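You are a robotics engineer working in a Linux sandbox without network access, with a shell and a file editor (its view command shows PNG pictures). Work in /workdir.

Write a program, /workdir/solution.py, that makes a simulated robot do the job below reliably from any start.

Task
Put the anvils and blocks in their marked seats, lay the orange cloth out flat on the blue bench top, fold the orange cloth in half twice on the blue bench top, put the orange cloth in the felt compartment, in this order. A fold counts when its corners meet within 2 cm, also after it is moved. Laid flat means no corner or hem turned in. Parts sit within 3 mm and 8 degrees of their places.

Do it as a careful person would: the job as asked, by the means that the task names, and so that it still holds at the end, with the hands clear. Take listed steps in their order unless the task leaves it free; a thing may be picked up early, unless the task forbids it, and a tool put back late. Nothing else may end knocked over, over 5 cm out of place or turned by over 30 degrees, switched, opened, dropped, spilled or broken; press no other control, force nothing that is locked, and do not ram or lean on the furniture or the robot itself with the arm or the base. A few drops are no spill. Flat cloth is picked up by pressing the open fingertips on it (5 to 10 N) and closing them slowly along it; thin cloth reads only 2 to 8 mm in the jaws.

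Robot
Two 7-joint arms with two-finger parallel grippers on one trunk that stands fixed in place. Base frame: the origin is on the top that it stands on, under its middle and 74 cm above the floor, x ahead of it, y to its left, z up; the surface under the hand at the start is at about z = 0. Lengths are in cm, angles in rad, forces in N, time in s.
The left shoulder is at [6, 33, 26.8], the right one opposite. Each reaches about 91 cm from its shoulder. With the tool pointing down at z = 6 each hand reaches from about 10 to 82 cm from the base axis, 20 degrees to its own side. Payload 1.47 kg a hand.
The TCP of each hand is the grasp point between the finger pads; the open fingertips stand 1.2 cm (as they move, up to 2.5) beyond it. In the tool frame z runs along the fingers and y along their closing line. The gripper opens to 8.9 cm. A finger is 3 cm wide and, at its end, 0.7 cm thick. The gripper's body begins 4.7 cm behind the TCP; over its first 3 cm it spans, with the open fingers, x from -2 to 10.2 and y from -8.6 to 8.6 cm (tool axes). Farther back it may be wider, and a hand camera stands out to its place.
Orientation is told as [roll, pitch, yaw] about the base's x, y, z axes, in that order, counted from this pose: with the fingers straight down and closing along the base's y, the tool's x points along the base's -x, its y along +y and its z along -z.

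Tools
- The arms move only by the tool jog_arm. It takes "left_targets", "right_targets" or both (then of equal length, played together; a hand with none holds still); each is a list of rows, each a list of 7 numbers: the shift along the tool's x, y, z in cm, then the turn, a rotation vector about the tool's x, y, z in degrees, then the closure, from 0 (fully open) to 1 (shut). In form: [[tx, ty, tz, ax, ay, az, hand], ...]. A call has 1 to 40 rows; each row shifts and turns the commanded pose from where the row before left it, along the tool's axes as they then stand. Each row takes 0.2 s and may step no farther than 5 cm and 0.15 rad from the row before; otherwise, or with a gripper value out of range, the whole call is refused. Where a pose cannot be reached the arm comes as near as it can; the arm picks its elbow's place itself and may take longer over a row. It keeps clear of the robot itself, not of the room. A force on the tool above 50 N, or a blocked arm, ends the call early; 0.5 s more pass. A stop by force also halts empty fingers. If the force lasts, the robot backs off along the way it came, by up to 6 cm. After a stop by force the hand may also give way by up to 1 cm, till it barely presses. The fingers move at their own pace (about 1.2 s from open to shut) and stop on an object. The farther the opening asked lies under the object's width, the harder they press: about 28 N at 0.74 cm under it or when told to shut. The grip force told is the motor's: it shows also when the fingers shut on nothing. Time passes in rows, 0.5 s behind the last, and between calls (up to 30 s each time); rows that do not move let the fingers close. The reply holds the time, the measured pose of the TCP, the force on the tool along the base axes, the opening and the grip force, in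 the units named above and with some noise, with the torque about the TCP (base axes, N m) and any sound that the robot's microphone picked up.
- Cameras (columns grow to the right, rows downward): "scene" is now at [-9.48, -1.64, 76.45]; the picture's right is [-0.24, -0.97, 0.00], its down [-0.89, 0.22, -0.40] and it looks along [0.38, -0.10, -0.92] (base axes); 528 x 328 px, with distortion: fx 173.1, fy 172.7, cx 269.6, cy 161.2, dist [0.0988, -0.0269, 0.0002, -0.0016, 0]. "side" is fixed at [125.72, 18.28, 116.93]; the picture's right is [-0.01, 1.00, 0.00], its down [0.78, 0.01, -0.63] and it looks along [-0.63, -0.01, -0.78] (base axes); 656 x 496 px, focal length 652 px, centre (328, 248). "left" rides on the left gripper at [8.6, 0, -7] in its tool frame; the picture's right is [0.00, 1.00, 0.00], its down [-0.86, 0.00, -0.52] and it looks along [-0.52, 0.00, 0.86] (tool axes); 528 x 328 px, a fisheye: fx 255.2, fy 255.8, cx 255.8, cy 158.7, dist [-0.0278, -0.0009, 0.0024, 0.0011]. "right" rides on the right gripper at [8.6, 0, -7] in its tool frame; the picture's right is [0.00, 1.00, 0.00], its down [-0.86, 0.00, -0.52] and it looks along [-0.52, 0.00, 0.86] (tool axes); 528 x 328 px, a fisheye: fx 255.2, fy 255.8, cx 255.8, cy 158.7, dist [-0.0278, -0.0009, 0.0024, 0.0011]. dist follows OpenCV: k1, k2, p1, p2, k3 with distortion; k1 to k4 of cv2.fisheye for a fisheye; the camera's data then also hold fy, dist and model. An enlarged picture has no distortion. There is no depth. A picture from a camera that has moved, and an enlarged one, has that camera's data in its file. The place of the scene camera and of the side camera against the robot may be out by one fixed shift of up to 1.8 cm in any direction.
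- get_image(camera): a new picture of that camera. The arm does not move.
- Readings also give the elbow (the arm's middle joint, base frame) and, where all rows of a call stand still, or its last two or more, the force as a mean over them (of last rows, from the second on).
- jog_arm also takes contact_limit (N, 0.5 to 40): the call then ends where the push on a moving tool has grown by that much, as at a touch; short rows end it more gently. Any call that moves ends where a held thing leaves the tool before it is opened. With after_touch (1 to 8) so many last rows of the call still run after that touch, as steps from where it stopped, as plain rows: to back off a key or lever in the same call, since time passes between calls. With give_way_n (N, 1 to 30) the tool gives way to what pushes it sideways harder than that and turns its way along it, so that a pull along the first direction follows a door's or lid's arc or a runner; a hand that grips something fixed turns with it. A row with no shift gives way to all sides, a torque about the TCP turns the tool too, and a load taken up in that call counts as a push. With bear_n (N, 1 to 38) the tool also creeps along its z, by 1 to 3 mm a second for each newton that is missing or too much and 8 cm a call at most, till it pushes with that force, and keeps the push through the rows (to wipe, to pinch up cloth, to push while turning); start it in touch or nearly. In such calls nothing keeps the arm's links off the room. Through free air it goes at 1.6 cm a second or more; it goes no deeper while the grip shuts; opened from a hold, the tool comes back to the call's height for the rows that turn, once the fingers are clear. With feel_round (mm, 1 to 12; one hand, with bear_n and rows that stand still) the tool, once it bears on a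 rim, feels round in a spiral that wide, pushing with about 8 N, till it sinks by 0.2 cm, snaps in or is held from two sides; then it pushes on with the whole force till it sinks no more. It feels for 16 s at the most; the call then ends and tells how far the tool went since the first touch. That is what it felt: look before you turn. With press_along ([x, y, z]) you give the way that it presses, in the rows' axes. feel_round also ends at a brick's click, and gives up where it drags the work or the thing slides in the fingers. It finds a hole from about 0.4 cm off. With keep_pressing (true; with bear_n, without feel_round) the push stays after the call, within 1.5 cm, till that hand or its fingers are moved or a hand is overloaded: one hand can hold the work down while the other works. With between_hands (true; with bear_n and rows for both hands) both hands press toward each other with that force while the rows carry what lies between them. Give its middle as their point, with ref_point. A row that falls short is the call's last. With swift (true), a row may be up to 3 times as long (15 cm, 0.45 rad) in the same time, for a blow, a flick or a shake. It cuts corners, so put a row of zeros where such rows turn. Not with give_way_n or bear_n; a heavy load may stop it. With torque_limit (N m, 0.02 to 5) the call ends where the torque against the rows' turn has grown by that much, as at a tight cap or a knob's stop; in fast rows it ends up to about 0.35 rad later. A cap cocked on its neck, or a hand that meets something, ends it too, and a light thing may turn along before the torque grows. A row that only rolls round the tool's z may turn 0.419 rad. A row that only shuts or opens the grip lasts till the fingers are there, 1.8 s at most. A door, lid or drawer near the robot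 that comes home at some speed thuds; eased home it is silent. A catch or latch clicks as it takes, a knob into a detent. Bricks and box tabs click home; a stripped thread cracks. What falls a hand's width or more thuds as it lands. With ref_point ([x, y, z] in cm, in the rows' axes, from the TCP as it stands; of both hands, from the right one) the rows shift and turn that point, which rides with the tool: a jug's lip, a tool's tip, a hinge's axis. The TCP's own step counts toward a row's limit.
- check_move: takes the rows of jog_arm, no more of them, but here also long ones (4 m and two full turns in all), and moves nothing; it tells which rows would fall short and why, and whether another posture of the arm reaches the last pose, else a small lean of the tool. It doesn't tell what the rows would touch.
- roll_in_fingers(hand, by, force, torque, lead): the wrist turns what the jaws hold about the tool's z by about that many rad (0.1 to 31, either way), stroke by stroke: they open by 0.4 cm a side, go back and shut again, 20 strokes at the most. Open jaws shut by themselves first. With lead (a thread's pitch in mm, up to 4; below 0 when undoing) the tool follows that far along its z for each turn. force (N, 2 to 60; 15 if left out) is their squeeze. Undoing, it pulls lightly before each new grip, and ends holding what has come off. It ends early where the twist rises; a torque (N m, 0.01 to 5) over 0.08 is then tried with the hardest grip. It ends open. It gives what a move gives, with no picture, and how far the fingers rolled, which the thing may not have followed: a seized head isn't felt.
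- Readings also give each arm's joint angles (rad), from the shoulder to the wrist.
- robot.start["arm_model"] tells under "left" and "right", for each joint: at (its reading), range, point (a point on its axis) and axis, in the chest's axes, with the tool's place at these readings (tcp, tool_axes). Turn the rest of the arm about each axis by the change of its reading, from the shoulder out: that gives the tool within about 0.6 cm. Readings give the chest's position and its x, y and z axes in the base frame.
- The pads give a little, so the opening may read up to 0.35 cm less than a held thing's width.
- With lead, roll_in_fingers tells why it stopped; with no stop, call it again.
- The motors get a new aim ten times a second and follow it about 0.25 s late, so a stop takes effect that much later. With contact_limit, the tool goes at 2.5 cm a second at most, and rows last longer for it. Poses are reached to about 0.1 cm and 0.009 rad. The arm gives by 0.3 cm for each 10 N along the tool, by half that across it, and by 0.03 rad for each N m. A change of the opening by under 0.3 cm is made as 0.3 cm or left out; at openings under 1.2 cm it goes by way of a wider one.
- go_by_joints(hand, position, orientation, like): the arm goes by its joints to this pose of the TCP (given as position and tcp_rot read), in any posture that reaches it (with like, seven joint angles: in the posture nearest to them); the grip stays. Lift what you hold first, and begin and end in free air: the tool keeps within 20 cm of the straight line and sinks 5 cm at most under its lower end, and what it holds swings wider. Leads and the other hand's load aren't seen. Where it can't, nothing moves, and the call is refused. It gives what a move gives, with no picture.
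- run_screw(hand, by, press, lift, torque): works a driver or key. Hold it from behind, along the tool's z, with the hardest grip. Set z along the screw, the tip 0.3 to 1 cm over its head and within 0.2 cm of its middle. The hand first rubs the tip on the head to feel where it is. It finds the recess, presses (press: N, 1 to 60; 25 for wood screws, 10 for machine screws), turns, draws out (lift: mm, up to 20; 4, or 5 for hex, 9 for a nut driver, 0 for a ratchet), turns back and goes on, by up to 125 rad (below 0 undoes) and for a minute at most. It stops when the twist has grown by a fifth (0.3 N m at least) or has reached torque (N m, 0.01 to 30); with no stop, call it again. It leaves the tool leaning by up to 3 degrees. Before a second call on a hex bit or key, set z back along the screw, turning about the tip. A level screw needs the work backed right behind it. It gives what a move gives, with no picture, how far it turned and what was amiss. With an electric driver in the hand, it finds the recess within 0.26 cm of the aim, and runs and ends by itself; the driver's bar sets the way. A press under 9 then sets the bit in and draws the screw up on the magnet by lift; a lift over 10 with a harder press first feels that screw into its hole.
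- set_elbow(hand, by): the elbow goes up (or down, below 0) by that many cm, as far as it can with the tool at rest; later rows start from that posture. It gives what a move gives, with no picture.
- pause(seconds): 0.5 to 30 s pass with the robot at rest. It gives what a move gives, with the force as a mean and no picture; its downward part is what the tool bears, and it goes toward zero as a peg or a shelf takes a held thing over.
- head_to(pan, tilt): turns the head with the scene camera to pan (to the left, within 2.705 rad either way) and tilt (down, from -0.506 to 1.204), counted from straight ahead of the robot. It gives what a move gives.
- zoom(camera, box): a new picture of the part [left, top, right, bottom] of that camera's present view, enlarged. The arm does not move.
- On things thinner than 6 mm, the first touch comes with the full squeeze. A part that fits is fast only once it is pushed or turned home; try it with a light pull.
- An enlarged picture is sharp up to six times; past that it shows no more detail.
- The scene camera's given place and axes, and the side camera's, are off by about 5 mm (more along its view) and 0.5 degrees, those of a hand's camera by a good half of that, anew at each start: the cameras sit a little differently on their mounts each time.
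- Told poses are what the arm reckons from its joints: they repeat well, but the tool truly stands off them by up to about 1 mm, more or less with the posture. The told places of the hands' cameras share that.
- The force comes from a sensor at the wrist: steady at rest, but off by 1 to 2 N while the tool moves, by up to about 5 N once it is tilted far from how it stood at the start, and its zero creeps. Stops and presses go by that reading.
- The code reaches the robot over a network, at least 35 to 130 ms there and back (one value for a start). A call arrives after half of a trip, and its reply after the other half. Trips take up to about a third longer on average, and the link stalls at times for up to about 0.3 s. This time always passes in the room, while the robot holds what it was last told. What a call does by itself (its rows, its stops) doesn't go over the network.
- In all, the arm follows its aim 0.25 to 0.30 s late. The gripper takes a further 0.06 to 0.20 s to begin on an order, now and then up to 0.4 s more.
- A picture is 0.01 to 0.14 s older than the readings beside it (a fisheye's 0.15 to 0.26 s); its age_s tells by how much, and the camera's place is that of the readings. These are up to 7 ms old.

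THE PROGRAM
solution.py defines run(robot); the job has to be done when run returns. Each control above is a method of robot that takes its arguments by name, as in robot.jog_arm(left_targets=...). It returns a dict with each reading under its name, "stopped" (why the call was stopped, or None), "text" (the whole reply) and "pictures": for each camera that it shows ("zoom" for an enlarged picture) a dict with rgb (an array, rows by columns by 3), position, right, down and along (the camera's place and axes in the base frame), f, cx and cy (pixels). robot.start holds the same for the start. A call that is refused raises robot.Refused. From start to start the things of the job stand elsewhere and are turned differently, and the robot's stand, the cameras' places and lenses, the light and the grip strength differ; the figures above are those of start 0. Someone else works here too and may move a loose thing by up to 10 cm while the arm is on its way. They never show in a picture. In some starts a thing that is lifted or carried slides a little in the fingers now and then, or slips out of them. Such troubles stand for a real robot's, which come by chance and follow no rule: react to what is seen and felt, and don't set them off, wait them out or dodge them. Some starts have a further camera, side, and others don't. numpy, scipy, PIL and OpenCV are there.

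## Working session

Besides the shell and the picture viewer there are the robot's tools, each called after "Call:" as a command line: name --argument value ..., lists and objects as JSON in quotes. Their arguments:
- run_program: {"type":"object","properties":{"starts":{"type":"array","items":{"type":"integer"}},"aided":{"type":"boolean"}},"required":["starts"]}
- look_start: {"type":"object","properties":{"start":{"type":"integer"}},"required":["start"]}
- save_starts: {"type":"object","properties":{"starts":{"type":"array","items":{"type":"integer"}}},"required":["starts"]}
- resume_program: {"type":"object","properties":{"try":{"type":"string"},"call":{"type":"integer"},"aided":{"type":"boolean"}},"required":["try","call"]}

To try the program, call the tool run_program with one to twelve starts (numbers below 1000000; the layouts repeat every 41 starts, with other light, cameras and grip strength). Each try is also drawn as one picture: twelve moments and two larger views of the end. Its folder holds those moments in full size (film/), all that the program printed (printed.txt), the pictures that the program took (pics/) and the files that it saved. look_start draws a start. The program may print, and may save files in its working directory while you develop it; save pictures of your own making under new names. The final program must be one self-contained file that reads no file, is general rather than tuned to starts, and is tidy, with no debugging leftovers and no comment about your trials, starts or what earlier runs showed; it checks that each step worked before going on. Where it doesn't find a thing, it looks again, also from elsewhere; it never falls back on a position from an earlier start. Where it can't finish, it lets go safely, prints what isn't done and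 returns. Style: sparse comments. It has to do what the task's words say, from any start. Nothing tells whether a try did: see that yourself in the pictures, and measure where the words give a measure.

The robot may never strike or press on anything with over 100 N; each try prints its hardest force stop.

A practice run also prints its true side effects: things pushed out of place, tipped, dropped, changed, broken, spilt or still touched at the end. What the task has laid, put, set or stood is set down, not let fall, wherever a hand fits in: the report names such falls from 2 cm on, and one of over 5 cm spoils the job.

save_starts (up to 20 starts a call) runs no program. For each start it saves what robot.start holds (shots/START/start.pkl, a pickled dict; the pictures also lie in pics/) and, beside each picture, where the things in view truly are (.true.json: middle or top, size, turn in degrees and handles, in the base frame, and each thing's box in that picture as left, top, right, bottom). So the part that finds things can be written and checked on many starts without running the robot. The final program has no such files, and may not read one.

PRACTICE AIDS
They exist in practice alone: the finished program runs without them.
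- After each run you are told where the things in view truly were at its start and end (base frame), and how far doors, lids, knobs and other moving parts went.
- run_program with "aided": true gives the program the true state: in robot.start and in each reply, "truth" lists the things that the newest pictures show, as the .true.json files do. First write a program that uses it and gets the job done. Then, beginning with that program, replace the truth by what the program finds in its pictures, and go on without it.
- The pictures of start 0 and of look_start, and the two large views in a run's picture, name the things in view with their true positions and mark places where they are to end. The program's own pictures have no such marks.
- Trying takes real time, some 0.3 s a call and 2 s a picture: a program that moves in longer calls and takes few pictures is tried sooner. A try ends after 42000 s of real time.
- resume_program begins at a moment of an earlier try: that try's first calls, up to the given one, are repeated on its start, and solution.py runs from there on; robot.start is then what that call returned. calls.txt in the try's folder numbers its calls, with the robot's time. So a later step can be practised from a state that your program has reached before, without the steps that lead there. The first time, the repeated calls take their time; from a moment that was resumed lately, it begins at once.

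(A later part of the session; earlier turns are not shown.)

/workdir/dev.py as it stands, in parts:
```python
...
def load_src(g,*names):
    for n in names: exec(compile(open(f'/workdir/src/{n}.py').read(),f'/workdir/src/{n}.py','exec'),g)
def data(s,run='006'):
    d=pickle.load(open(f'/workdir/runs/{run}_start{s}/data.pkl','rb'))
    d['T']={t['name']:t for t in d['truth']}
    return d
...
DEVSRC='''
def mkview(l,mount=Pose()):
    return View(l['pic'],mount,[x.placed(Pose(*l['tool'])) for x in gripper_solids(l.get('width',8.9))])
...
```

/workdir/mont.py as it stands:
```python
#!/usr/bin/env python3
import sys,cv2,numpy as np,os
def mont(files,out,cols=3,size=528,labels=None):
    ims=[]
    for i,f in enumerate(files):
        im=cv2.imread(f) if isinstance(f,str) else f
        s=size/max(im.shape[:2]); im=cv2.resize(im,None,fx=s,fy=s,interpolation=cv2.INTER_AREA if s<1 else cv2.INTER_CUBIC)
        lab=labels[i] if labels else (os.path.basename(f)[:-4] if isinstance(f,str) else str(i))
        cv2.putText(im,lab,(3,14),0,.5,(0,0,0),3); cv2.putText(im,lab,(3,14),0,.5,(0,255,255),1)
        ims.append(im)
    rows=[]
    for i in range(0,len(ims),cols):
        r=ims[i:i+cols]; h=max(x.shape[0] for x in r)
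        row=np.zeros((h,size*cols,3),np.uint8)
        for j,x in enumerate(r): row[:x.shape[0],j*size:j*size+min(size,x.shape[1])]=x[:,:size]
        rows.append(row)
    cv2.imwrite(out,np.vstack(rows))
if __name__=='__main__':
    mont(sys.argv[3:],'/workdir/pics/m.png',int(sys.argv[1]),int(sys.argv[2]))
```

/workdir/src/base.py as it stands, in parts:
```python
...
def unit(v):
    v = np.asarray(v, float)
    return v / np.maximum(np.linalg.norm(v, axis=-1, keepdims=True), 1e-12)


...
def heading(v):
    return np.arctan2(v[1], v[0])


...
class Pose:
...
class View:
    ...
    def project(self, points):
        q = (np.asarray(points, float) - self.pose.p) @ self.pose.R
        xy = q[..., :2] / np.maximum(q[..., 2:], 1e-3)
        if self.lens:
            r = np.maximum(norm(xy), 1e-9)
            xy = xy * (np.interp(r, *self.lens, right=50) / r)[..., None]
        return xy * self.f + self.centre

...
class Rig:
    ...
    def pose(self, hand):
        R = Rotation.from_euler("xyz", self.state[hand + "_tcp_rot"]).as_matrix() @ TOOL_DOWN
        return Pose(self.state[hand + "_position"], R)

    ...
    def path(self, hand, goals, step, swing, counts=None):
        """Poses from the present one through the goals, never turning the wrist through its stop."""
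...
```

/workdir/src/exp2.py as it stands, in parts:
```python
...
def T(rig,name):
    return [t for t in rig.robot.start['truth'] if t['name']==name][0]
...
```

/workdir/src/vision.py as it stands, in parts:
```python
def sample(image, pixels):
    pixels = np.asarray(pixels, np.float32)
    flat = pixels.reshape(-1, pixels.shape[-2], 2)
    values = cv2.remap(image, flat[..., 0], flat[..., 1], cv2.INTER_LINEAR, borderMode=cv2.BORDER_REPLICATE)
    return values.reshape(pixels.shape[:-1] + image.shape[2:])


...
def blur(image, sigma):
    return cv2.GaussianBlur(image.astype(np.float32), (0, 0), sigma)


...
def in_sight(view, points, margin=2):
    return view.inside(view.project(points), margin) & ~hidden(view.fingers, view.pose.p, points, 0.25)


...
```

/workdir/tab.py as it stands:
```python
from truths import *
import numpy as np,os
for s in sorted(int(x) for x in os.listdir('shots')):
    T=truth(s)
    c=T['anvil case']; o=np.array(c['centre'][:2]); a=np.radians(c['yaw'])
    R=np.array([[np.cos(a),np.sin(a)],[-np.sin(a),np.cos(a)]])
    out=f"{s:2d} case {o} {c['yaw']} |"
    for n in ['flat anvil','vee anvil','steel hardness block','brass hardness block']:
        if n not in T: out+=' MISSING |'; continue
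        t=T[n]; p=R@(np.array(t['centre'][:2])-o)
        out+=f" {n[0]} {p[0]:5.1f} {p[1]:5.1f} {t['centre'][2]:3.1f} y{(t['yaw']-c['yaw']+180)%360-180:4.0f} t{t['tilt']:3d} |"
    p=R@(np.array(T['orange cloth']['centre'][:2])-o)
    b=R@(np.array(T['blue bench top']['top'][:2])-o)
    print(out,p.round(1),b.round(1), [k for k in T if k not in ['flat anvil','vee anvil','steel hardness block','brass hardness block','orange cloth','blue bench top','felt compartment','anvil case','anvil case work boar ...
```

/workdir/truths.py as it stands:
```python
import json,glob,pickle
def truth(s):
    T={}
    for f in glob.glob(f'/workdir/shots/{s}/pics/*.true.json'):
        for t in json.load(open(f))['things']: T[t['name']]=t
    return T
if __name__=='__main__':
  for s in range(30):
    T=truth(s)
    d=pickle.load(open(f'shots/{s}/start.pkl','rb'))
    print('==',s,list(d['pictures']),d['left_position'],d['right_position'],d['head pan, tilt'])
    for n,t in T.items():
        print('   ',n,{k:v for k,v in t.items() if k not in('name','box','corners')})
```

```bash
cd /workdir; cat src/vision.py
```

```text
def sample(image, pixels):
    pixels = np.asarray(pixels, np.float32)
    flat = pixels.reshape(-1, pixels.shape[-2], 2)
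    values = cv2.remap(image, flat[..., 0], flat[..., 1], cv2.INTER_LINEAR, borderMode=cv2.BORDER_REPLICATE)
    return values.reshape(pixels.shape[:-1] + image.shape[2:])


def pixel_grid(size):
    return np.stack(np.meshgrid(np.arange(size[0]), np.arange(size[1])), -1).astype(float)


def blur(image, sigma):
    return cv2.GaussianBlur(image.astype(np.float32), (0, 0), sigma)


def colours(rgb):
    """Hue in degrees, saturation and brightness."""
    return np.moveaxis(cv2.cvtColor(blur(rgb, 0.8) / 255, cv2.COLOR_RGB2HSV), -1, 0)


def blobs(mask):
    contours = cv2.findContours(mask.astype(np.uint8), cv2.RETR_EXTERNAL, cv2.CHAIN_APPROX_NONE)[0]
    return [c[:, 0].astype(float) for c in sorted(contours, key=cv2.contourArea, reverse=True) if len(c) > 7]


def area(points):
    return cv2.contourArea(np.float32(points[:, :2]))


def box_round(points):
    """Middle, long and short side, and direction of the long side of the least rectangle round level points."""
    middle, sides, angle = cv2.minAreaRect(np.float32(points[:, :2]))
    return at_height(middle, 0), max(sides), min(sides), level(np.radians(angle + (90 if sides[1] > sides[0] else 0)))


def in_sight(view, points, margin=2):
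    return view.inside(view.project(points), margin) & ~hidden(view.fingers, view.pose.p, points, 0.25)


def match_edges(view, points, tangents, reach):
    """Search across each model edge for the picture's edge: found or not, where, and the edge's normal."""
    pixels = view.project(points)
    along = unit(view.project(points + 0.01 * tangents) - pixels)
    normals = along[:, ::-1] * [1, -1]
    scale = view.f[0] / norm(points.mean(0) - view.pose.p)
    if view.tone is None:
        view.tone = np.sqrt(blur(view.rgb, 0.7) + 8)
    span = max(2.0, reach * scale)
    steps = np.arange(-np.ceil(span) - 1.5, np.ceil(span) + 2, 0.5)
    probes = pixels[:, None] + steps[:, None] * normals[:, None]
    profile = sum(sample(view.tone, probes + along[:, None] * s * scale) for s in (-0.1, -0.05, 0, 0.05, 0.1)) / 5
    slope, steps = norm(profile[:, 2:] - profile[:, :-2]), steps[2:-2]
    left, mid, right = slope[:, :-2], slope[:, 1:-1], slope[:, 2:]
    merit = (mid >= left) * (mid > right) * (mid > 0.13) * np.sqrt(mid) * np.exp(-(steps / span) ** 2)
    best = np.arange(len(points)), merit.argmax(1)
    offset = steps[best[1]] + 0.25 * (right - left)[best] / np.maximum((2 * mid - left - right)[best], 1e-6)
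    return merit[best] > 0, pixels + offset[:, None] * normals, normals / scale


def edge_pairs(view, shape, pose, reach, screens=()):
    """Model points with the pixels and normals (cm per pixel) that they match, and how many should show."""
    points, tangents = shape.outline(pose.inv()(view.pose.p))
    world = pose(points)
    shown = in_sight(view, world, 4) & ~hidden(screens, view.pose.p, world, -0.1)
    if shown.sum() < 4:
        return np.zeros((0, 3)), np.zeros((0, 2)), np.zeros((0, 2)), 0
    found, pixels, normals = match_edges(view, world[shown], tangents[shown] @ pose.R.T, reach)
    return points[shown][found], pixels[found], normals[found], shown.sum()


def fit_pose(views, shape, pose, screens=(), reaches=(0.3, 0.3, 0.2, 0.2, 0.12, 0.12, 0.1), freedom=np.eye(6), slack=None):
    """Align a shape's edges with the views by the shifts and turns in freedom; also gives the share that agrees.

    Each view may be off sideways by about its slack in cm."""
    slack = [0.07 * (len(views) > 1)] * len(views) if slack is None else slack
    agreement, total = 0.0, np.zeros(len(freedom))
    for reach in reaches:
        slopes, misses, expected = [], [], 0
        for i, view in enumerate(views):
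            points, pixels, normals, count = edge_pairs(view, shape, pose, reach, screens)
            world = pose(points)
            seen = view.project(world)
            pull = np.stack([((view.project(world + 0.01 * e) - seen) * normals).sum(1) * 100 for e in np.eye(3)], 1)
            sideways = np.kron(np.eye(len(views))[i], unit(normals)) * slack[i]
            slopes.append(np.hstack([np.hstack([pull, np.cross(world - pose.p, pull)]) @ freedom.T, sideways]))
            misses.append(((pixels - seen) * normals).sum(1))
            expected += count
        if sum(map(len, misses)) < 10:
            return pose, 0.0
        slopes, misses = np.vstack(slopes), np.concatenate(misses)
        change = np.zeros(slopes.shape[1])
        drawback = 0.04 * np.pad(total, (0, 2 * len(views)))
        for _ in range(6):
            weighted = slopes.T / (1 + ((misses - slopes @ change) / (0.5 * reach)) ** 2) ** 2
            change = np.linalg.solve(weighted @ slopes + 0.04 * np.eye(len(change)), weighted @ misses - drawback)
        agreement = np.exp(-((misses - slopes @ change) / 0.08) ** 2).sum() / (expected + 5)
        total += change[:len(freedom)]
        change = change[:len(freedom)] @ freedom
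        pose = Pose(pose.p + change[:3], turn(change[3:]) @ pose.R)
    return pose, agreement


def find_felt(view):
    hue, saturation, _ = colours(view.rgb)
    for blob in blobs((hue > 85) & (hue < 178) & (saturation > 0.2))[:8]:
        outline = view.on_level(blob, 3.0)
        middle, long, short, _ = box_round(outline)
        if norm(middle) < 75 and long < 27 and short > 9 and area(outline) > 130:
            return middle
    return None


def find_labels(view):
    """Middles of the white seat labels in view."""
    pale = blur(view.rgb.min(-1), 0.7)
    found = []
    for threshold in range(230, 90, -15):
        for blob in blobs(pale > threshold):
            if 20 < len(blob) < 700:
                middle, long, short, _ = box_round(view.on_level(blob, CASE_TOP))
                if abs(long - 3.6) < 0.35 and abs(short - 0.9) < 0.25 and all(norm(middle - f) > 1 for f in found):
                    found.append(middle)
    return np.reshape(found, (-1, 3)) + UP * CASE_TOP


def rough_case(view):
    """The case's pose from its felt and its row of labels."""
    felt, labels = find_felt(view), find_labels(view)
    if felt is None:
        return None
    best, best_miss = None, 2.6
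    for a in labels:
        for b in labels:
            for i, j in ((0, 3), (0, 2), (1, 3)):
                if abs(norm(b - a) - norm(LABELS[j] - LABELS[i])) < 0.6:
                    R = turn(UP * heading(b - a))
                    case = Pose((a + b - R @ (LABELS[i] + LABELS[j])) / 2, R)
                    miss = np.minimum(norm(case(LABELS)[:, None] - labels).min(1), 1.2).sum()
                    miss += 0.3 * norm(at_height(case(FELT), 0) - felt)
                    if miss < best_miss:
                        best, best_miss = case, miss
    return best


def calibrate(views, case, case_doubt=3.0):
    """Solve for how the camera truly sits on its hand, and for the case, from views from several sides."""
    def unpack(x):
        return Pose(x[:3], turn(x[3:6])), case @ Pose([x[6], x[7], 0], turn(UP * x[8]))

    def misses(x):
        mount, pose = unpack(x)
        out = []
        for view, (points, pixels, normals, *_) in zip(views, pairs):
            view.pose = view.told @ mount
            out.append(((view.project(pose(points)) - pixels) * normals).sum(1))
        return np.concatenate(out)

    def solve(x, tolerance):
        weight = np.sqrt(60 / (len(misses(x)) + 1)) / 0.05 / (1 + (misses(x) / tolerance) ** 2)
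        doubt = np.array([0.25] * 3 + [0.005] * 3 + [case_doubt, case_doubt, case_doubt / 20])
        return least_squares(lambda y: np.concatenate([y / doubt, misses(y) * weight]), x, x_scale=doubt).x

    pairs, x = [], np.zeros(9)
    for view in views:
        labels = find_labels(view)
        seen, known = np.nonzero(norm(labels[:, None] - case(LABELS)) < 1.8)
        pairs.append((np.repeat(LABELS[known], 2, 0), np.repeat(view.project(labels[seen]), 2, 0),
                      np.tile(np.eye(2) * norm(case.p - view.pose.p) / view.f[0], (len(seen), 1))))
    for tolerance in (3.0, 0.3):
        x = solve(x, tolerance)
    for reach in (0.25, 0.15, 0.1):
        misses(x)
        pairs = [edge_pairs(view, CASE, unpack(x)[1], reach) for view in views]
        x = solve(x, reach * 0.7)
    agreement = np.exp(-(misses(x) / 0.08) ** 2).sum() / (sum(p[3] for p in pairs) + 5)
    return *unpack(x), agreement
```

```bash
cd /workdir; cat src/survey.py; cat src/exp2.py; cat dev.py
```

```text
class Plan:
    """A square grid over the bench, as seen from above."""

    def __init__(self, middle, half, cell):
        self.corner, self.cell = np.asarray(middle[:2], float) - half, cell
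        xy = self.corner + pixel_grid([int(2 * half / cell) + 1] * 2) * cell
        self.points = np.dstack([xy, np.zeros(xy.shape[:2])])

    def cells(self, points):
        return (np.asarray(points)[..., :2] - self.corner) / self.cell

    def places(self, cells):
        return np.insert(self.corner + np.asarray(cells, float) * self.cell, 2, 0, -1)

    def paint(self, view, image, z=0.0):
        """The image laid on the level z, and which cells it covers."""
        points = self.points + UP * z
        seen = in_sight(view, points)
        return sample(image.astype(np.float32), view.project(points)) * seen, seen


def clearance(mask, cell):
    """How far each cell lies inside the mask; negative outside it."""
    return np.float32(ndimage.distance_transform_edt(mask) - ndimage.distance_transform_edt(~mask)) * cell


def is_orange(rgb):
    hue, saturation, value = colours(rgb)
    return ((hue < 42) | (hue > 345)) & (saturation > 0.3) & (value > 0.06)


class Bench:
    """The blue top as far as the views show it, with the case and the cloth on it but without the robot's feet."""

    def __init__(self, views, case):
        self.plan = plan = Plan(case.p, 85, 0.5)
        top, seen = 0, 0
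        for view in views:
            hue, saturation, _ = colours(view.rgb)
            blue = (hue > 185) & (hue < 245) & (saturation > 0.11)
            painted, covered = plan.paint(view, blue | (is_orange(view.rgb) & (saturation > 0.45)))
            weight = (view.f[0] / norm(plan.points - view.pose.p)) ** 2
            top, seen = top + painted * weight, seen + covered * weight
        board = BOARD.placed(case).distance(plan.points) < 2.5
        pieces = ndimage.label(ndimage.binary_opening((top > 0.5 * seen) | board, iterations=2))[0]
        top = pieces == np.bincount(pieces[board]).argmax()
        self.map = clearance(clearance(top, plan.cell) > -4, plan.cell) - 4

    def depth(self, points):
        return sample(self.map, self.plan.cells(points))


def part_evidence(view, case, bench):
    """The pixels that are grey, black or yellow, unlike the bench, the wood and the felt."""
    hue, saturation, value = colours(view.rgb)
    red, green, blue = np.moveaxis(blur(view.rgb, 0.8) + 6, -1, 0)
    warmth = (red - blue) / (red + blue)
    pixels = pixel_grid(view.size)
    on_top = case.inv()(view.on_level(pixels, CASE_TOP))
    label = (np.abs(on_top[..., 1] - LABELS[0, 1]) < 0.65) & (np.abs(on_top[..., 0]) < 10.2)
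    ground = view.on_level(pixels, 0)
    on_bench = bench.depth(ground) > 0.5
    if on_bench.mean() < 0.02:
        return np.zeros(view.rgb.shape, np.float32)
    cool, light = min(np.percentile(warmth[on_bench], 20), -0.12), np.median(value[on_bench])
    plain = green < 1.08 * np.maximum(red, blue)
    dark = plain & (value < 0.55 * light) & (np.abs(warmth) < 0.13)
    grey = plain & ~dark & (warmth > 0.4 * cool) & (warmth < 0.09)
    gold = np.minimum(red, green) - blue
    wood = (BOARD.placed(case).distance(ground) < 0.1) & (hue > 25) & (hue < 65)
    yellow = (hue > 34) & (hue < 70) & (gold > (1.4 * np.percentile(gold[wood], 80) if wood.sum() > 3000 else 60))
    fair = ~label & ~hidden([*view.fingers, *ROBOT_FEET], view.pose.p, ground[::2, ::2], 0.2).repeat(2, 0).repeat(2, 1)
    return np.dstack([grey * np.where(on_bench, 1, 0.3), dark, yellow]).astype(np.float32) * fair[..., None]


def edge_responses(view, middle, scale, half):
    """A patch round middle at scale pixels per cm: its axes, and how strongly edges of 8 directions show in it."""
    sight = unit(middle - view.pose.p)
    right = unit(np.cross(view.pose.R[:, 1], sight))
    axes = np.array([right, np.cross(sight, right)])
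    places = middle + (pixel_grid([2 * half + 1] * 2) - half) @ axes / scale
    shrink = view.f[0] / norm(middle - view.pose.p) / scale
    tone = sample(np.sqrt(blur(view.rgb, max(0.6, 0.5 * shrink)) + 8), view.project(places))
    gx, gy = (cv2.Scharr(tone, -1, *d) / 32 for d in ((1, 0), (0, 1)))
    xx, yy, xy = (gx * gx).sum(-1), (gy * gy).sum(-1), (gx * gy).sum(-1)
    strength, angle = np.sqrt(xx + yy), 0.5 * np.arctan2(2 * xy, xx - yy)
    across = np.dstack([np.cos(angle), np.sin(angle)]) * 1.5
    beside = [sample(strength, pixel_grid(strength.shape) + s * across) for s in (1, -1)]
    crest = np.clip((strength - 0.5 * (beside[0] + beside[1])) / 0.25, 0, 1) * (strength > np.maximum(*beside))
    maps = np.array([blur(cv2.dilate(np.float32(crest * np.cos(angle - k * np.pi / 8) ** 10), np.ones((2, 2))), 0.8)
                     for k in range(8)])
    return axes, (maps - 0.7 * blur(maps.mean(0), 3)) * in_sight(view, places)


def search_poses(views, shape, rotations, middle, span, screens, keep):
    """The best poses, among these rotations and shifts of up to span from middle."""
    scale = 8.0
    reach = int(span * 1.8 * scale)
    half = reach + int(3.4 * scale)
    steps = np.arange(-span, span + 0.01, 0.16)
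    shifts = np.stack(np.meshgrid(steps, steps, steps), -1).reshape(-1, 3)
    shifts = shifts[np.min([s.distance(middle + shifts) for s in screens] + [middle[2] + shifts[:, 2]], 0) > -0.5]
    patches = []
    for view in views:
        axes, maps = edge_responses(view, middle, scale, half)
        rays = middle + shifts - view.pose.p
        flat = (rays @ axes.T) * (norm(middle - view.pose.p) ** 2 / (rays @ (middle - view.pose.p)))[:, None]
        column, row = np.clip(np.round(flat * scale).astype(int) + reach, 0, 2 * reach).T
        windows = np.lib.stride_tricks.sliding_window_view(maps, (2 * reach + 1,) * 2, (1, 2))
        patches.append((view.pose.p, axes, windows, row * (2 * reach + 1) + column))
    results = []
    for R in rotations:
        total, count = np.zeros(len(shifts), np.float32), 0
        for eye, axes, windows, index in patches:
            points, tangents = shape.outline((eye - middle) @ R)
            rays = points @ R.T + middle - eye
            flat = (rays @ axes.T) * (norm(middle - eye) ** 2 / (rays @ (middle - eye)))[:, None]
            column, row = (np.round(flat * scale).astype(int) + half - reach).T
            direction = np.round((heading(axes @ R @ tangents.T) + np.pi / 2) * 8 / np.pi).astype(int) % 8
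            total += windows[direction, row, column].sum(0).ravel()[index]
            count += len(points) + 25
        total[middle[2] + shifts[:, 2] + (shape.points @ R[2]).min() < -0.4] = -1
        best = total.argmax()
        results.append((total[best] / count, Pose(middle + shifts[best], R)))
    return [pose for _, pose in sorted(results, key=lambda r: -r[0])[:keep]]


def locate(views, shape, middle, screens):
    """The pose in which a shape lies near middle, whichever way up, and how well the views agree with it."""
    views = [v for v in views if in_sight(v, middle, 10)]
    distinct = []
    for view in sorted(views, key=lambda v: -v.f[0] * in_sight(v, middle + VEE_BODY.points * 1.5).mean() ** 4):
        if all(norm(view.pose.p - other.pose.p) > 3 for other in distinct):
            distinct.append(view)
    if len(distinct) < 2:
        return Pose(middle), 0.0
    if shape is BLOCK:
        rotations = [tilt @ spin for tilt in tilts(11, 34) for spin in spins(20)]
        rotations += [spin @ turn(axis * np.pi / 2) for axis in np.eye(3)[:2] for spin in spins(20)]
        guesses = search_poses(distinct, shape, rotations, middle, 1.9, screens, 12)
    else:
        guesses = search_poses(distinct, VEE_BODY if shape is VEE_ANVIL else shape, tilts(11.25), middle, 1.9, screens, 10)
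    if shape is VEE_ANVIL:
        guesses = [search_poses(distinct, shape, [g.R @ spin for spin in spins(14)], g.p, 0.4, screens, 1)[0] for g in guesses]
        guesses += search_poses(distinct, shape, [t @ spin for t in tilts(11, 12) for spin in spins(14)], middle, 1.9, screens, 4)
    fits = [fit_pose(distinct, shape, guess, screens, (0.3, 0.2, 0.2, 0.12)) for guess in guesses]
    return fit_pose(distinct, shape, max(fits, key=lambda fit: fit[1])[0], screens)


def silhouette(view, shape, pose):
    mask = np.zeros(view.rgb.shape[:2], np.uint8)
    corners = cv2.convexHull(np.clip(view.project(pose(shape.points * 1.1)), -3e3, 3e3).astype(np.int32))
    return cv2.fillConvexPoly(mask, corners, 1) > 0


def block_face(views, pose, x, y):
    """The colours on a grid over a block's upper face, from each view that sees it."""
    up = np.sign(pose.R[2, 2])
    points = pose(np.dstack([*np.meshgrid(x, y), np.full((len(y), len(x)), 0.9 * up)]))
    return [sample(v.rgb, v.project(points)) for v in views
            if in_sight(v, points).all() and unit(v.pose.p - pose.p) @ pose.R[:, 2] * up > 0.3]


def find_parts(views, case, bench, wanted, known):
    """Poses of the wanted parts: the strongest patch of part-like pixels is explained first, and so on."""
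    screens = CASE.placed(case)
    evidence = [part_evidence(view, case, bench) for view in views]
    plan = Plan(case([0, -10, 0]), 36, 0.4)
    on_bench = bench.depth(plan.points) > -0.5
    levels = (1.6, 2.4, 3.2, 4.0, 4.8)
    sights = [[(v.project(plan.points + UP * z), in_sight(v, plan.points + UP * z)) for v in views] for z in levels]
    found = dict(known)
    for _ in range(len(wanted) + 5):
        missing = [name for name in wanted if name not in found]
        if not missing:
            break
        for view, image in zip(views, evidence):
            for name, pose in found.items():
                image[silhouette(view, SHAPES[name], pose)] = 0
        votes = np.array([blur(sum(sample(image, pixels) * seen[..., None] for image, (pixels, seen) in zip(evidence, row))
                               / np.maximum(sum(seen for _, seen in row), 0.6 * len(views))[..., None], 1.8) for row in sights])
        peak = np.unravel_index((votes.sum(-1) * on_bench).argmax(), votes.shape[:3])
        grey, dark, yellow = votes[peak]
        if grey + dark + yellow < 0.12:
            break
        middle = at_height(plan.points[peak[1:]], np.clip(levels[peak[0]] - 0.5, 2.2, 3.4))
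        on_bench &= norm(plan.points - at_height(middle, 0)) > 1.8
        likeness = {"brass block": 2 * yellow - 0.1, "vee anvil": 2 * dark + 0.2 * grey - yellow,
                    "steel block": grey - yellow, "flat anvil": grey + 0.3 * dark - yellow}
        others = screens + [s for name, pose in found.items() for s in SHAPES[name].placed(pose)]
        fits = {}
        for name in sorted(missing, key=lambda n: -likeness[n]):
            if likeness[name] > 0 and not any(fit[1] > SURE for fit in fits.values()):
                fits[name] = locate(views, SHAPES[name], middle, others)
        debug("candidate", case.inv()(middle), votes[peak], {n[:3]: round(float(f[1]), 2) for n, f in fits.items()})
        name = max(fits, key=lambda n: fits[n][1], default=None)
        if name and fits[name][1] > LIKELY:
            found[name] = fits[name][0]
    return found


SURE, LIKELY = 0.62, 0.45
import pickle,time
def T(rig,name):
    return [t for t in rig.robot.start['truth'] if t['name']==name][0]
def run(robot):
    rig=Rig(robot); log=[]; t0=time.time()
    c=T(rig,'anvil case'); a=np.radians(c['yaw']); case=Pose(at_height(c['centre'],0),turn(UP*a))
    def shot(h,p,r,tag):
        rig.close_up(h,p,r)
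        log.append(dict(hand=h,tag=tag,pic=rig.state['pictures']['zoom'],tool=(rig.pose(h).p,rig.pose(h).R),q=rig.state[h+'_joint angles'],t=time.time()-t0,sim=rig.state['time']))
    names=['flat anvil','vee anvil','steel hardness block','brass hardness block']
    msgs=[]
    for yaw,slant,dist in ((-90,8,40),(-175,32,38),(-270,32,38),(-335,28,38)):
        r=rig.move({'right':camera_pose(case([1,-15,2])+level(a+np.radians(yaw))*4,dist,a+np.radians(yaw),np.radians(slant))}); msgs.append(r['text'])
        shot('right',case([1,-12,2]),25,'wide')
        shot('right',case([0,-12,3]),13,'seats')
        for n in names: shot('right',T(rig,n)['centre'],6.5,n)
    rig.move({'right':Pose([32,-35,28],tool_axes(np.radians(90)))})
    for yaw,slant,dist in ((-45,20,34),(60,25,34),(180,25,34)):
        r=rig.move({'left':camera_pose(case([0,-5,3]),dist,a+np.radians(yaw),np.radians(slant))}); msgs.append(r['text'])
        shot('left',case([0,-3,3]),17,'seats')
    pickle.dump(dict(log=log,truth=robot.start['truth'],msgs=msgs),open('data.pkl','wb'))
import pickle,glob,sys,time,numpy as np
np.set_printoptions(precision=2,suppress=True,linewidth=200)
from mont import mont
def load_src(g,*names):
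    for n in names: exec(compile(open(f'/workdir/src/{n}.py').read(),f'/workdir/src/{n}.py','exec'),g)
def data(s,run='006'):
    d=pickle.load(open(f'/workdir/runs/{run}_start{s}/data.pkl','rb'))
    d['T']={t['name']:t for t in d['truth']}
    return d
S=[0,1,2,3,4,7,9,11,12,13,15,22]
DEVSRC='''
def mkview(l,mount=Pose()):
    return View(l['pic'],mount,[x.placed(Pose(*l['tool'])) for x in gripper_solids(l.get('width',8.9))])
def draw(view,items,up=1,crop=None):
    im=cv2.resize(view.rgb[...,::-1],None,fx=up,fy=up,interpolation=cv2.INTER_CUBIC)
    for shape,pose in items:
        p=view.project(pose(shape.outline(pose.inv()(view.pose.p))[0])) if hasattr(shape,'outline') else view.project(pose(shape))
        for q in (p+.5)*up-.5:
            if np.all(np.abs(q)<1e4): cv2.circle(im,tuple(np.round(q*8).astype(int).tolist()),6,(0,0,255),-1,cv2.LINE_AA,3)
    if crop is not None:
        c=view.project(crop[0])*up; r=crop[1]*view.f[0]/norm(crop[0]-view.pose.p)*up
        im=cv2.getRectSubPix(im,(int(2*r),int(2*r)),tuple(map(float,c)))
    return im
'''
```

View /workdir/start0/pics/000_side.png

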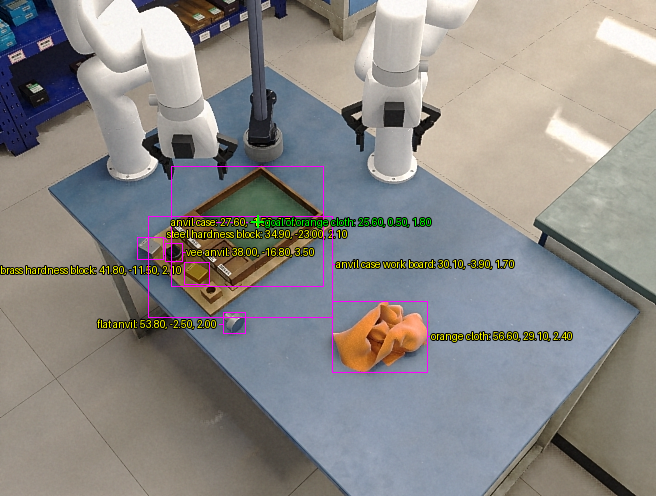

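```bash
cd /workdir; python tab.py 2>&1 | head -70; cat t3.py; python - <<'E'
import json
d=json.load(open('shots/0/pics/000_side.true.json')) if __import__('os').path.exists('shots/0/pics/000_side.true.json') else None
print(json.dumps(d)[:3000])
E
ls shots/0 shots/0/pics
```

```text
 0 case [27.6 -1.5] 45.0 | f  17.8 -19.2 2.0 y  96 t 90 | v  -3.5 -18.2 3.5 y   0 t  0 | s -10.0 -20.4 2.1 y -78 t  0 | b   3.0 -17.1 2.1 y -80 t  0 | [42.1  1.1] [15.1  9.1] []
 1 case [27.6 -1.5] 45.0 | f  14.1 -20.2 1.8 y  78 t  0 | v  -3.5 -18.2 3.5 y   0 t  0 | s -10.0 -18.2 2.1 y   0 t  0 | b   3.0 -18.2 2.1 y   0 t  0 | [ 42.6 -11. ] [15.1  9.1] []
 2 case [20.6 -8.6] 45.0 | f  20.4 -20.1 1.8 y-132 t180 | v  -3.5 -18.0 3.5 y   0 t  0 | s -10.2 -21.2 2.1 y-172 t  0 | b   6.6 -22.4 1.8 y-127 t 21 | [ 42.1 -12. ] [15.   9.2] []
 3 case [27.6 -1.5] 45.0 | f   9.5 -18.2 3.2 y   0 t  0 | v  -0.7 -17.1 3.4 y  69 t  6 | s -13.9 -20.7 1.8 y-128 t 21 | b   2.9 -23.3 1.5 y  84 t 24 | [35.9 -7. ] [15.1  9.1] []
 4 case [27.6 -1.5] 45.0 | f  12.2 -20.8 3.0 y-122 t  5 | v  -1.0 -24.9 1.6 y-158 t 69 | s -10.0 -18.2 2.1 y   0 t  0 | b   3.0 -18.2 2.1 y   0 t  0 | [40.2 -1.3] [15.1  9.1] []
 5 case [27.6 -1.5] 45.0 | f   9.5 -18.2 3.2 y   0 t  0 | v  -3.3 -21.0 3.4 y 163 t  6 | s -12.2 -18.2 2.1 y 135 t  0 | b   3.3 -21.2 2.1 y -42 t  0 | [37.7 -7.1] [15.1  9.1] []
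 6 case [27.6 -1.5] 45.0 | f   9.0 -20.9 3.0 y  20 t  6 | v  -3.5 -18.2 3.5 y   0 t  0 | s -10.0 -18.2 2.1 y   0 t  0 | b   3.0 -18.2 2.1 y   0 t  0 | [41.1 -6.3] [15.1  9.1] []
 7 case [27.6 -1.5] 45.0 | f  11.2 -22.7 1.8 y -33 t  0 | v  -4.9 -21.4 3.4 y -95 t 18 | s -10.0 -18.2 2.1 y   0 t  0 | b   4.2 -20.0 2.1 y-175 t  0 | [ 43.3 -10.8] [15.1  9.1] []
 8 case [27.6 -1.5] 45.0 | f  11.6 -20.9 3.0 y  24 t  6 | v  -3.5 -18.2 3.5 y   0 t  0 | s -14.1 -18.2 1.7 y-157 t 22 | b   2.1 -20.5 2.1 y 178 t  0 | [42.6  2.3] [15.1  9.1] []
 9 case [27.6 -1.5] 45.0 | f   9.5 -18.2 3.2 y   0 t  0 | v  -1.8 -23.5 1.6 y -91 t 69 | s -12.8 -20.7 2.1 y -71 t  0 | b   3.0 -18.2 2.1 y   0 t  0 | [41.4  2.1] [15.1  9.1] []
10 case [27.6 -1.5] 45.0 | f   9.5 -18.2 3.2 y   0 t  0 | v  -2.6 -21.0 3.4 y  98 t  6 | s -14.4 -20.6 1.5 y   2 t 27 | b   2.8 -22.4 1.8 y -16 t 22 | [38.6 -1.4] [15.1  9.1] []
11 case [27.6 -1.5] 45.0 | f   9.5 -18.2 3.2 y   0 t  0 | v -14.2 -10.5 2.1 y   1 t  0 | s -13.3 -22.5 1.6 y-101 t 30 | b   3.0 -18.2 2.1 y   0 t  0 | [34.6 -4.5] [15.1  9.1] []
12 case [24.1 -5. ] 45.0 | f -12.7 -19.0 3.0 y -97 t  0 | v  -3.5 -18.1 3.5 y   0 t  0 | s -15.0 -11.2 1.5 y   9 t 24 | b   3.0 -18.1 2.1 y   0 t  0 | [36.8 -4.2] [15.   9.1] []
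13 case [27.6 -1.5] 45.0 | f  12.9 -22.6 1.8 y -80 t  0 | v  -7.1 -21.3 3.3 y-150 t  0 | s -14.6 -19.2 1.6 y-112 t 17 | b   3.5 -20.4 2.1 y  94 t  0 | [37.6  1.1] [15.1  9.1] []
14 case [27.6 -1.5] 45.0 | f   9.5 -18.2 3.2 y   0 t  0 | v  -3.5 -18.2 3.5 y   0 t  0 | s -11.3 -22.9 1.6 y 176 t 20 | b   3.0 -18.2 2.1 y   0 t  0 | [41.8 -7.7] [15.1  9.1] []
15 case [27.6 -1.5] 45.0 | f  14.8 -20.2 1.7 y  28 t 67 | v  -3.5 -18.2 3.5 y   0 t  0 | s -10.0 -18.2 2.1 y   0 t  0 | b   3.0 -18.2 2.1 y   0 t  0 | [38.7 -6.6] [15.1  9.1] []
16 case [27.6 -1.5] 45.0 | f  12.5 -22.4 1.8 y-124 t  0 | v  -3.5 -18.2 3.5 y   0 t  0 | s  -9.3 -22.8 1.7 y-121 t 19 | b   3.0 -18.2 2.1 y   0 t  0 | [45.7 -5.9] [15.1  9.1] []
17 case [27.6 -1.5] 45.0 | f  12.5 -18.3 3.0 y-124 t  6 | v  -3.5 -18.2 3.5 y   0 t  0 | s -14.0 -19.9 1.8 y-139 t 21 | b   3.0 -18.2 2.1 y   0 t  0 | [40.6  2. ] [15.1  9.1] []
18 case [27.6 -1.5] 45.0 | f  12.3 -22.6 1.8 y -70 t  0 | v  -3.5 -18.2 3.5 y   0 t  0 | s -12.5 -21.0 2.1 y 118 t  0 | b   6.1 -20.2 2.1 y  -7 t  0 | [36.9  0.3] [15.1  9.1] []
19 case [27.6 -1.5] 45.0 | f  12.3 -18.7 3.0 y  28 t  6 | v  -3.5 -18.2 3.5 y   0 t  0 | s -11.3 -17.8 2.1 y 118 t  0 | b   3.0 -18.2 2.1 y   0 t  0 | [43.3 -9.1] [15.1  9.1] []
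20 case [27.6 -1.5] 45.0 | f  12.5 -22.6 1.8 y 123 t  0 | v  -3.9 -21.0 3.4 y -55 t  6 | s -12.4 -23.0 1.6 y 122 t 18 | b   3.0 -18.2 2.1 y   0 t  0 | [37.5 -1.1] [15.1  9.1] []
21 case [27.6 -1.5] 45.0 | f   9.4 -23.1 1.7 y  30 t 67 | v  -3.5 -18.2 3.5 y   0 t  0 | s -10.0 -20.9 2.1 y-151 t  0 | b   3.0 -18.2 2.1 y   0 t  0 | [38.5 -4. ] [15.1  9.1] []
22 case [20.6 -8.6] 45.0 | f  12.4 -23.1 1.6 y  17 t 62 | v  -3.5 -18.0 3.5 y   0 t  0 | s -10.8 -18.7 2.1 y -33 t  0 | b   4.5 -21.2 2.1 y  -6 t  0 | [39.  -4.9] [15.   9.2] []
23 case [27.6 -1.5] 45.0 | f  12.5 -21.1 3.0 y -86 t  2 | v  -3.5 -18.2 3.5 y   0 t  0 | s -12.8 -18.0 2.1 y-140 t  0 | b  -1.0 -23.8 0.9 y -95 t  0 | [38.5 -6.2] [15.1  9.1] []
24 case [27.6 -1.5] 45.0 | f   9.3 -24.5 1.6 y  -4 t 62 | v  -3.5 -18.2 3.5 y   0 t  0 | s  -9.3 -19.7 2.1 y 121 t  0 | b   3.0 -18.2 2.1 y   0 t  0 | [40.4 -2.3] [15.1  9.1] []
25 case [27.6 -1.5] 45.0 | f  14.4 -16.1 1.8 y  93 t  0 | v  -2.3 -22.6 2.1 y  12 t  0 | s -14.5 -18.2 1.7 y-135 t 17 | b   3.0 -18.2 2.1 y   0 t  0 | [38.7 -3. ] [15.1  9.1] []
26 case [27.6 -1.5] 45.0 | f   9.5 -18.2 3.2 y   0 t  0 | v  -3.5 -18.2 3.5 y   0 t  0 | s -11.7 -22.7 1.7 y   6 t 21 | b   3.0 -18.2 2.1 y   0 t  0 | [39.7  2.6] [15.1  9.1] []
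27 case [27.6 -1.5] 45.0 | f  12.4 -18.2 3.0 y  85 t  6 | v  -3.5 -18.2 3.5 y   0 t  0 | s -10.0 -18.2 2.1 y   0 t  0 | b   3.7 -21.0 2.1 y 101 t  0 | [41.6 -8.6] [15.1  9.1] []
28 case [27.6 -1.5] 45.0 | f  14.4 -18.0 1.8 y -76 t  0 | v  -3.5 -18.2 3.5 y   0 t  0 | s  -9.7 -22.4 1.8 y -52 t 21 | b   3.0 -18.2 2.1 y   0 t  0 | [35.1 -7.6] [15.1  9.1] []
29 case [27.6 -1.5] 45.0 | f   9.4 -20.9 3.0 y -44 t  6 | v  -3.5 -18.2 3.5 y   0 t  0 | s -12.1 -22.7 1.6 y -90 t 28 | b   3.0 -18.2 2.1 y   0 t  0 | [39.7  3. ] [15.1  9.1] []
from dev import *
load_src(globals(),'base','shapes','vision','survey'); exec(DEVSRC)
cv2.setNumThreads(1)
def debug(*a): print('   ',*a)
TN={'flat anvil':'flat anvil','vee anvil':'vee anvil','steel block':'steel hardness block','brass block':'brass hardness block'}
for s in map(int,sys.argv[1:]):
    d=data(s); t=time.time()
    W=[mkview(l) for l in d['log'] if l['tag']=='wide']
    V=[mkview(l) for l in d['log'] if l['tag']=='seats' and l['hand']=='right']
    m,case,a=calibrate(W+V,rough_case(W[0]))
    bench=Bench(W,case)
    F=find_parts(W+V,case,bench,list(SHAPES),{})
    print(s,round(time.time()-t))
    res={}
    for n in SHAPES:
        if n not in F: print('  MISSING',n); continue
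        C=[mkview(l,m) for l in d['log'] if l['tag']==TN[n]]
        p,a=fit_pose(C,SHAPES[n],F[n],CASE.placed(case)); T=d['T'][TN[n]]
        print('  ',n[:5],F[n].p-T['centre'],round(np.degrees(np.arccos(F[n].R[2,2]))),'|',p.p-T['centre'],round(np.degrees(np.arccos(p.R[2,2]))),T['tilt'],round(a,2))
        res[n]=(p.p,p.R)
    pickle.dump(((m.p,m.R),(case.p,case.R),res),open(f'runs/006_start{s}/fit.pkl','wb'))
{"time_s": 0.0, "things": [{"name": "flat anvil", "centre": [53.8, -2.5, 2.0], "size": [4.0, 4.0, 3.5], "yaw": 141.0, "tilt": 90, "foot_top_z": [-0.4, 4.3], "box": [223, 312, 245, 333]}, {"name": "vee anvil", "centre": [38.0, -16.8, 3.5], "size": [3.4, 3.4, 4.2], "yaw": 45.0, "tilt": 0, "foot_top_z": [1.4, 5.6], "box": [165, 243, 182, 261]}, {"name": "steel hardness block", "centre": [34.9, -23.0, 2.1], "size": [3.2, 4.4, 1.8], "yaw": -33.0, "tilt": 0, "foot_top_z": [1.2, 3.0], "box": [137, 237, 163, 259]}, {"name": "brass hardness block", "centre": [41.8, -11.5, 2.1], "size": [3.2, 4.4, 1.8], "yaw": -35.0, "tilt": 0, "foot_top_z": [1.2, 3.0], "box": [184, 262, 209, 284]}, {"name": "orange cloth", "centre": [56.6, 29.1, 2.4], "corners": [[55.8, 18.1, 0.5], [64.6, 25.0, 0.7], [57.9, 37.5, 0.1], [48.1, 29.9, 1.1]], "top_z": 6.4, "own_corners": [[48.1, 29.9, 1.1], [57.9, 37.5, 0.1], [52.5, 35.5, 2.9], [57.1, 18.5, 0.1]], "lies_open": 0.2, "box": [332, 301, 427, 372]}, {"name": "blue bench top", "top": [31.8, 15.6, 0.0], "size": [120.0, 71.0], "yaw": 45.0}, {"name": "felt compartment", "top": [25.6, 0.5, 1.8], "size": [20.4, 20.0], "yaw": 45.0}, {"name": "anvil case", "centre": [27.6, -1.5, 2.7], "size": [22.0, 27.2, 3.0], "yaw": 45.0, "tilt": 0, "foot_top_z": [1.2, 4.2], "box": [171, 166, 323, 286]}, {"name": "anvil case work board", "centre": [30.1, -3.9, 1.7], "size":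 [26.0, 36.0, 3.4], "yaw": 45.0, "tilt": 0, "foot_top_z": [0.0, 3.4], "box": [148, 216, 332, 317]}]}
shots/0:
pics
start.pkl

shots/0/pics:
000_left.json
000_left.png
000_left.true.json
000_right.json
000_right.png
000_right.true.json
000_scene.json
000_scene.png
000_scene.true.json
000_side.json
000_side.png
000_side.true.json
```

```bash
cd /workdir; OMP_NUM_THREADS=1 python - <<'E'
from dev import *
import cv2
ims=[]
for s in (0,3):
    d=data(s)
    L=[l for l in d['log'] if l['tag']=='seats' and l['hand']=='right']
    ims+= [L[0]['pic']['rgb'],L[2]['pic']['rgb']]
cv2.imwrite('pics/m.png',np.vstack([np.hstack(ims[:2]),np.hstack(ims[2:])])[...,::-1])
E
```

```text
(no output)
```

View /workdir/pics/m.png

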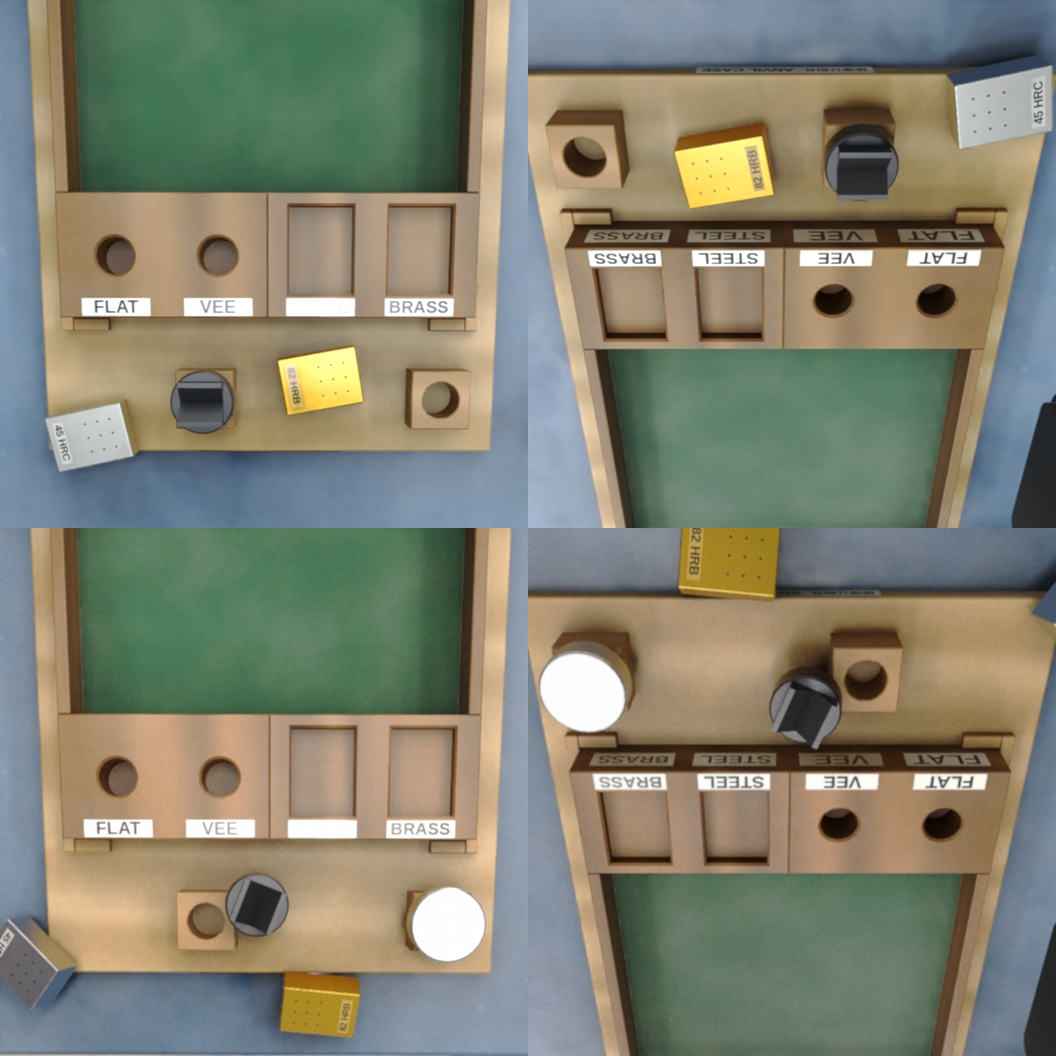

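View /workdir/start0/pics/000_right.png

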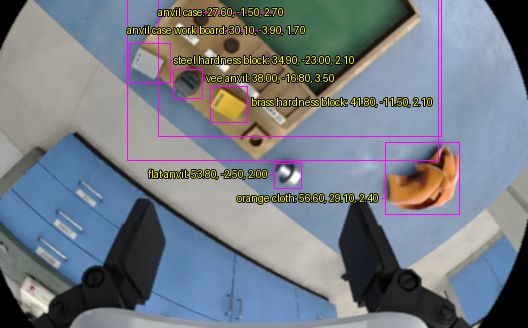

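```bash
cd /workdir; ls runs/006_start*/fit.pkl | wc -l; cat > t5.py <<'E'
from dev import *
load_src(globals(),'base','shapes','vision','survey'); exec(DEVSRC)
TN={'steel block':'steel hardness block','brass block':'brass hardness block'}
def lettering(views,pose):
    points = pose(np.dstack([*np.meshgrid(np.arange(-1.15, 1.16, 0.05), np.arange(-1.8, -1.09, 0.05)), np.full((15, 47), 0.9)]))
    out=[]
    for v in views:
        if in_sight(v, points).all() and unit(v.pose.p - pose.p) @ pose.R[:, 2] > 0.3:
            t=np.log(sample(v.rgb, v.project(points)).mean(-1)+10)
            out.append(np.abs(blur(t,1.0)-blur(t,6)).mean())
    return out
for s in S:
    d=data(s); m,case,res=pickle.load(open(f'runs/006_start{s}/fit.pkl','rb')); m=Pose(*m)
    for n in TN:
        p=Pose(*res[n]); T=d['T'][TN[n]]
        if p.R[2,2]<0: p=p@Pose(R=np.diag([1,-1,-1.]))
        if np.cos(heading(p.R[:,0])-np.radians(T['yaw']))<0: p=p@Pose(R=np.diag([-1,-1,1.]))
        q=p@Pose(R=np.diag([-1,-1,1.]))
        o=[]
        for tag in ('wide',TN[n]):
            V=[mkview(l,m) for l in d['log'] if l['tag']==tag]
            o.append(str((np.array(lettering(V,p))*1000).astype(int))+str((np.array(lettering(V,q))*1000).astype(int)))
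        print(s,n[:2],*o)
E
OMP_NUM_THREADS=1 python t5.py
```

```text
12
0 st [55 36 71 66][10 10 12  8] [133 117 111  82][22 23 20 21]
0 br [28 61 92 98][5 8 6 8] [101 113  94 130][14 13 10  9]
1 st [ 87  57 102  63][12 15 14 18] [141 123 147  79][23 25 24 26]
1 br [ 62  93  95 102][15 11 13 10] [112 132  81 148][19 16 17 12]
2 st [ 98  48 100  58][13 14 13 17] [172 127 136  54][25 27 23 27]
2 br [61 67 92 56][13 13 11  9] [ 94  94 148 102][16 17 13 14]
3 st [69 35 47 61][14 19 14 13] [145 131  82 113][24 21 22 25]
3 br [44 44 60 40][ 9 17  8 10] [ 93  79 103  89][14 13 13 12]
4 st [70 50 98 57][13 12 15 17] [142 132 153  75][23 25 23 24]
4 br [ 50  87  88 104][17 10 12 10] [116 127  85 142][17 15 17 11]
7 st [62 27 73 59][12 10 12  7] [129 116 123  77][20 21 19 17]
7 br [51 60 86 72][13 12  4  8] [159 112  85 113][13 12 12  9]
9 st [ 83  56  86 113][14 13 15 18] [144 136 117 130][23 26 22 26]
9 br [ 65  94  90 111][17 10 13 11] [132 129  83 152][19 16 17 12]
11 st [62 39 67 70][13 12 16 16] [103 124 129 133][27 25 31 30]
11 br [ 52 104  87 121][17 13 10 10] [130 145  82 160][20 17 17 11]
12 st [68 40 47 80][16 11  8 15] [145 113  98 120][24 16 22 24]
12 br [ 51  71  81 102][14 13 13  9] [106 134  82 137][17 13 16 10]
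13 st [93 73 67 83][21 11 17 15] [162 190  97 133][29 24 24 29]
13 br [ 63  84  99 107][19 11 13 11] [ 74 140  96 120][19 16 19 12]
15 st [76 35 83 58][10  8 12 14] [127 119 130  81][21 23 20 22]
15 br [48 61 84 89][17 10  9  9] [103 117  89 136][18 13 15 12]
22 st [74 36 75 88][13 14 14 15] [136 129 133  96][23 24 21 19]
22 br [ 60  71  42 100][21 11  3  8] [ 92 125  57 136][18 14 16  9]
```

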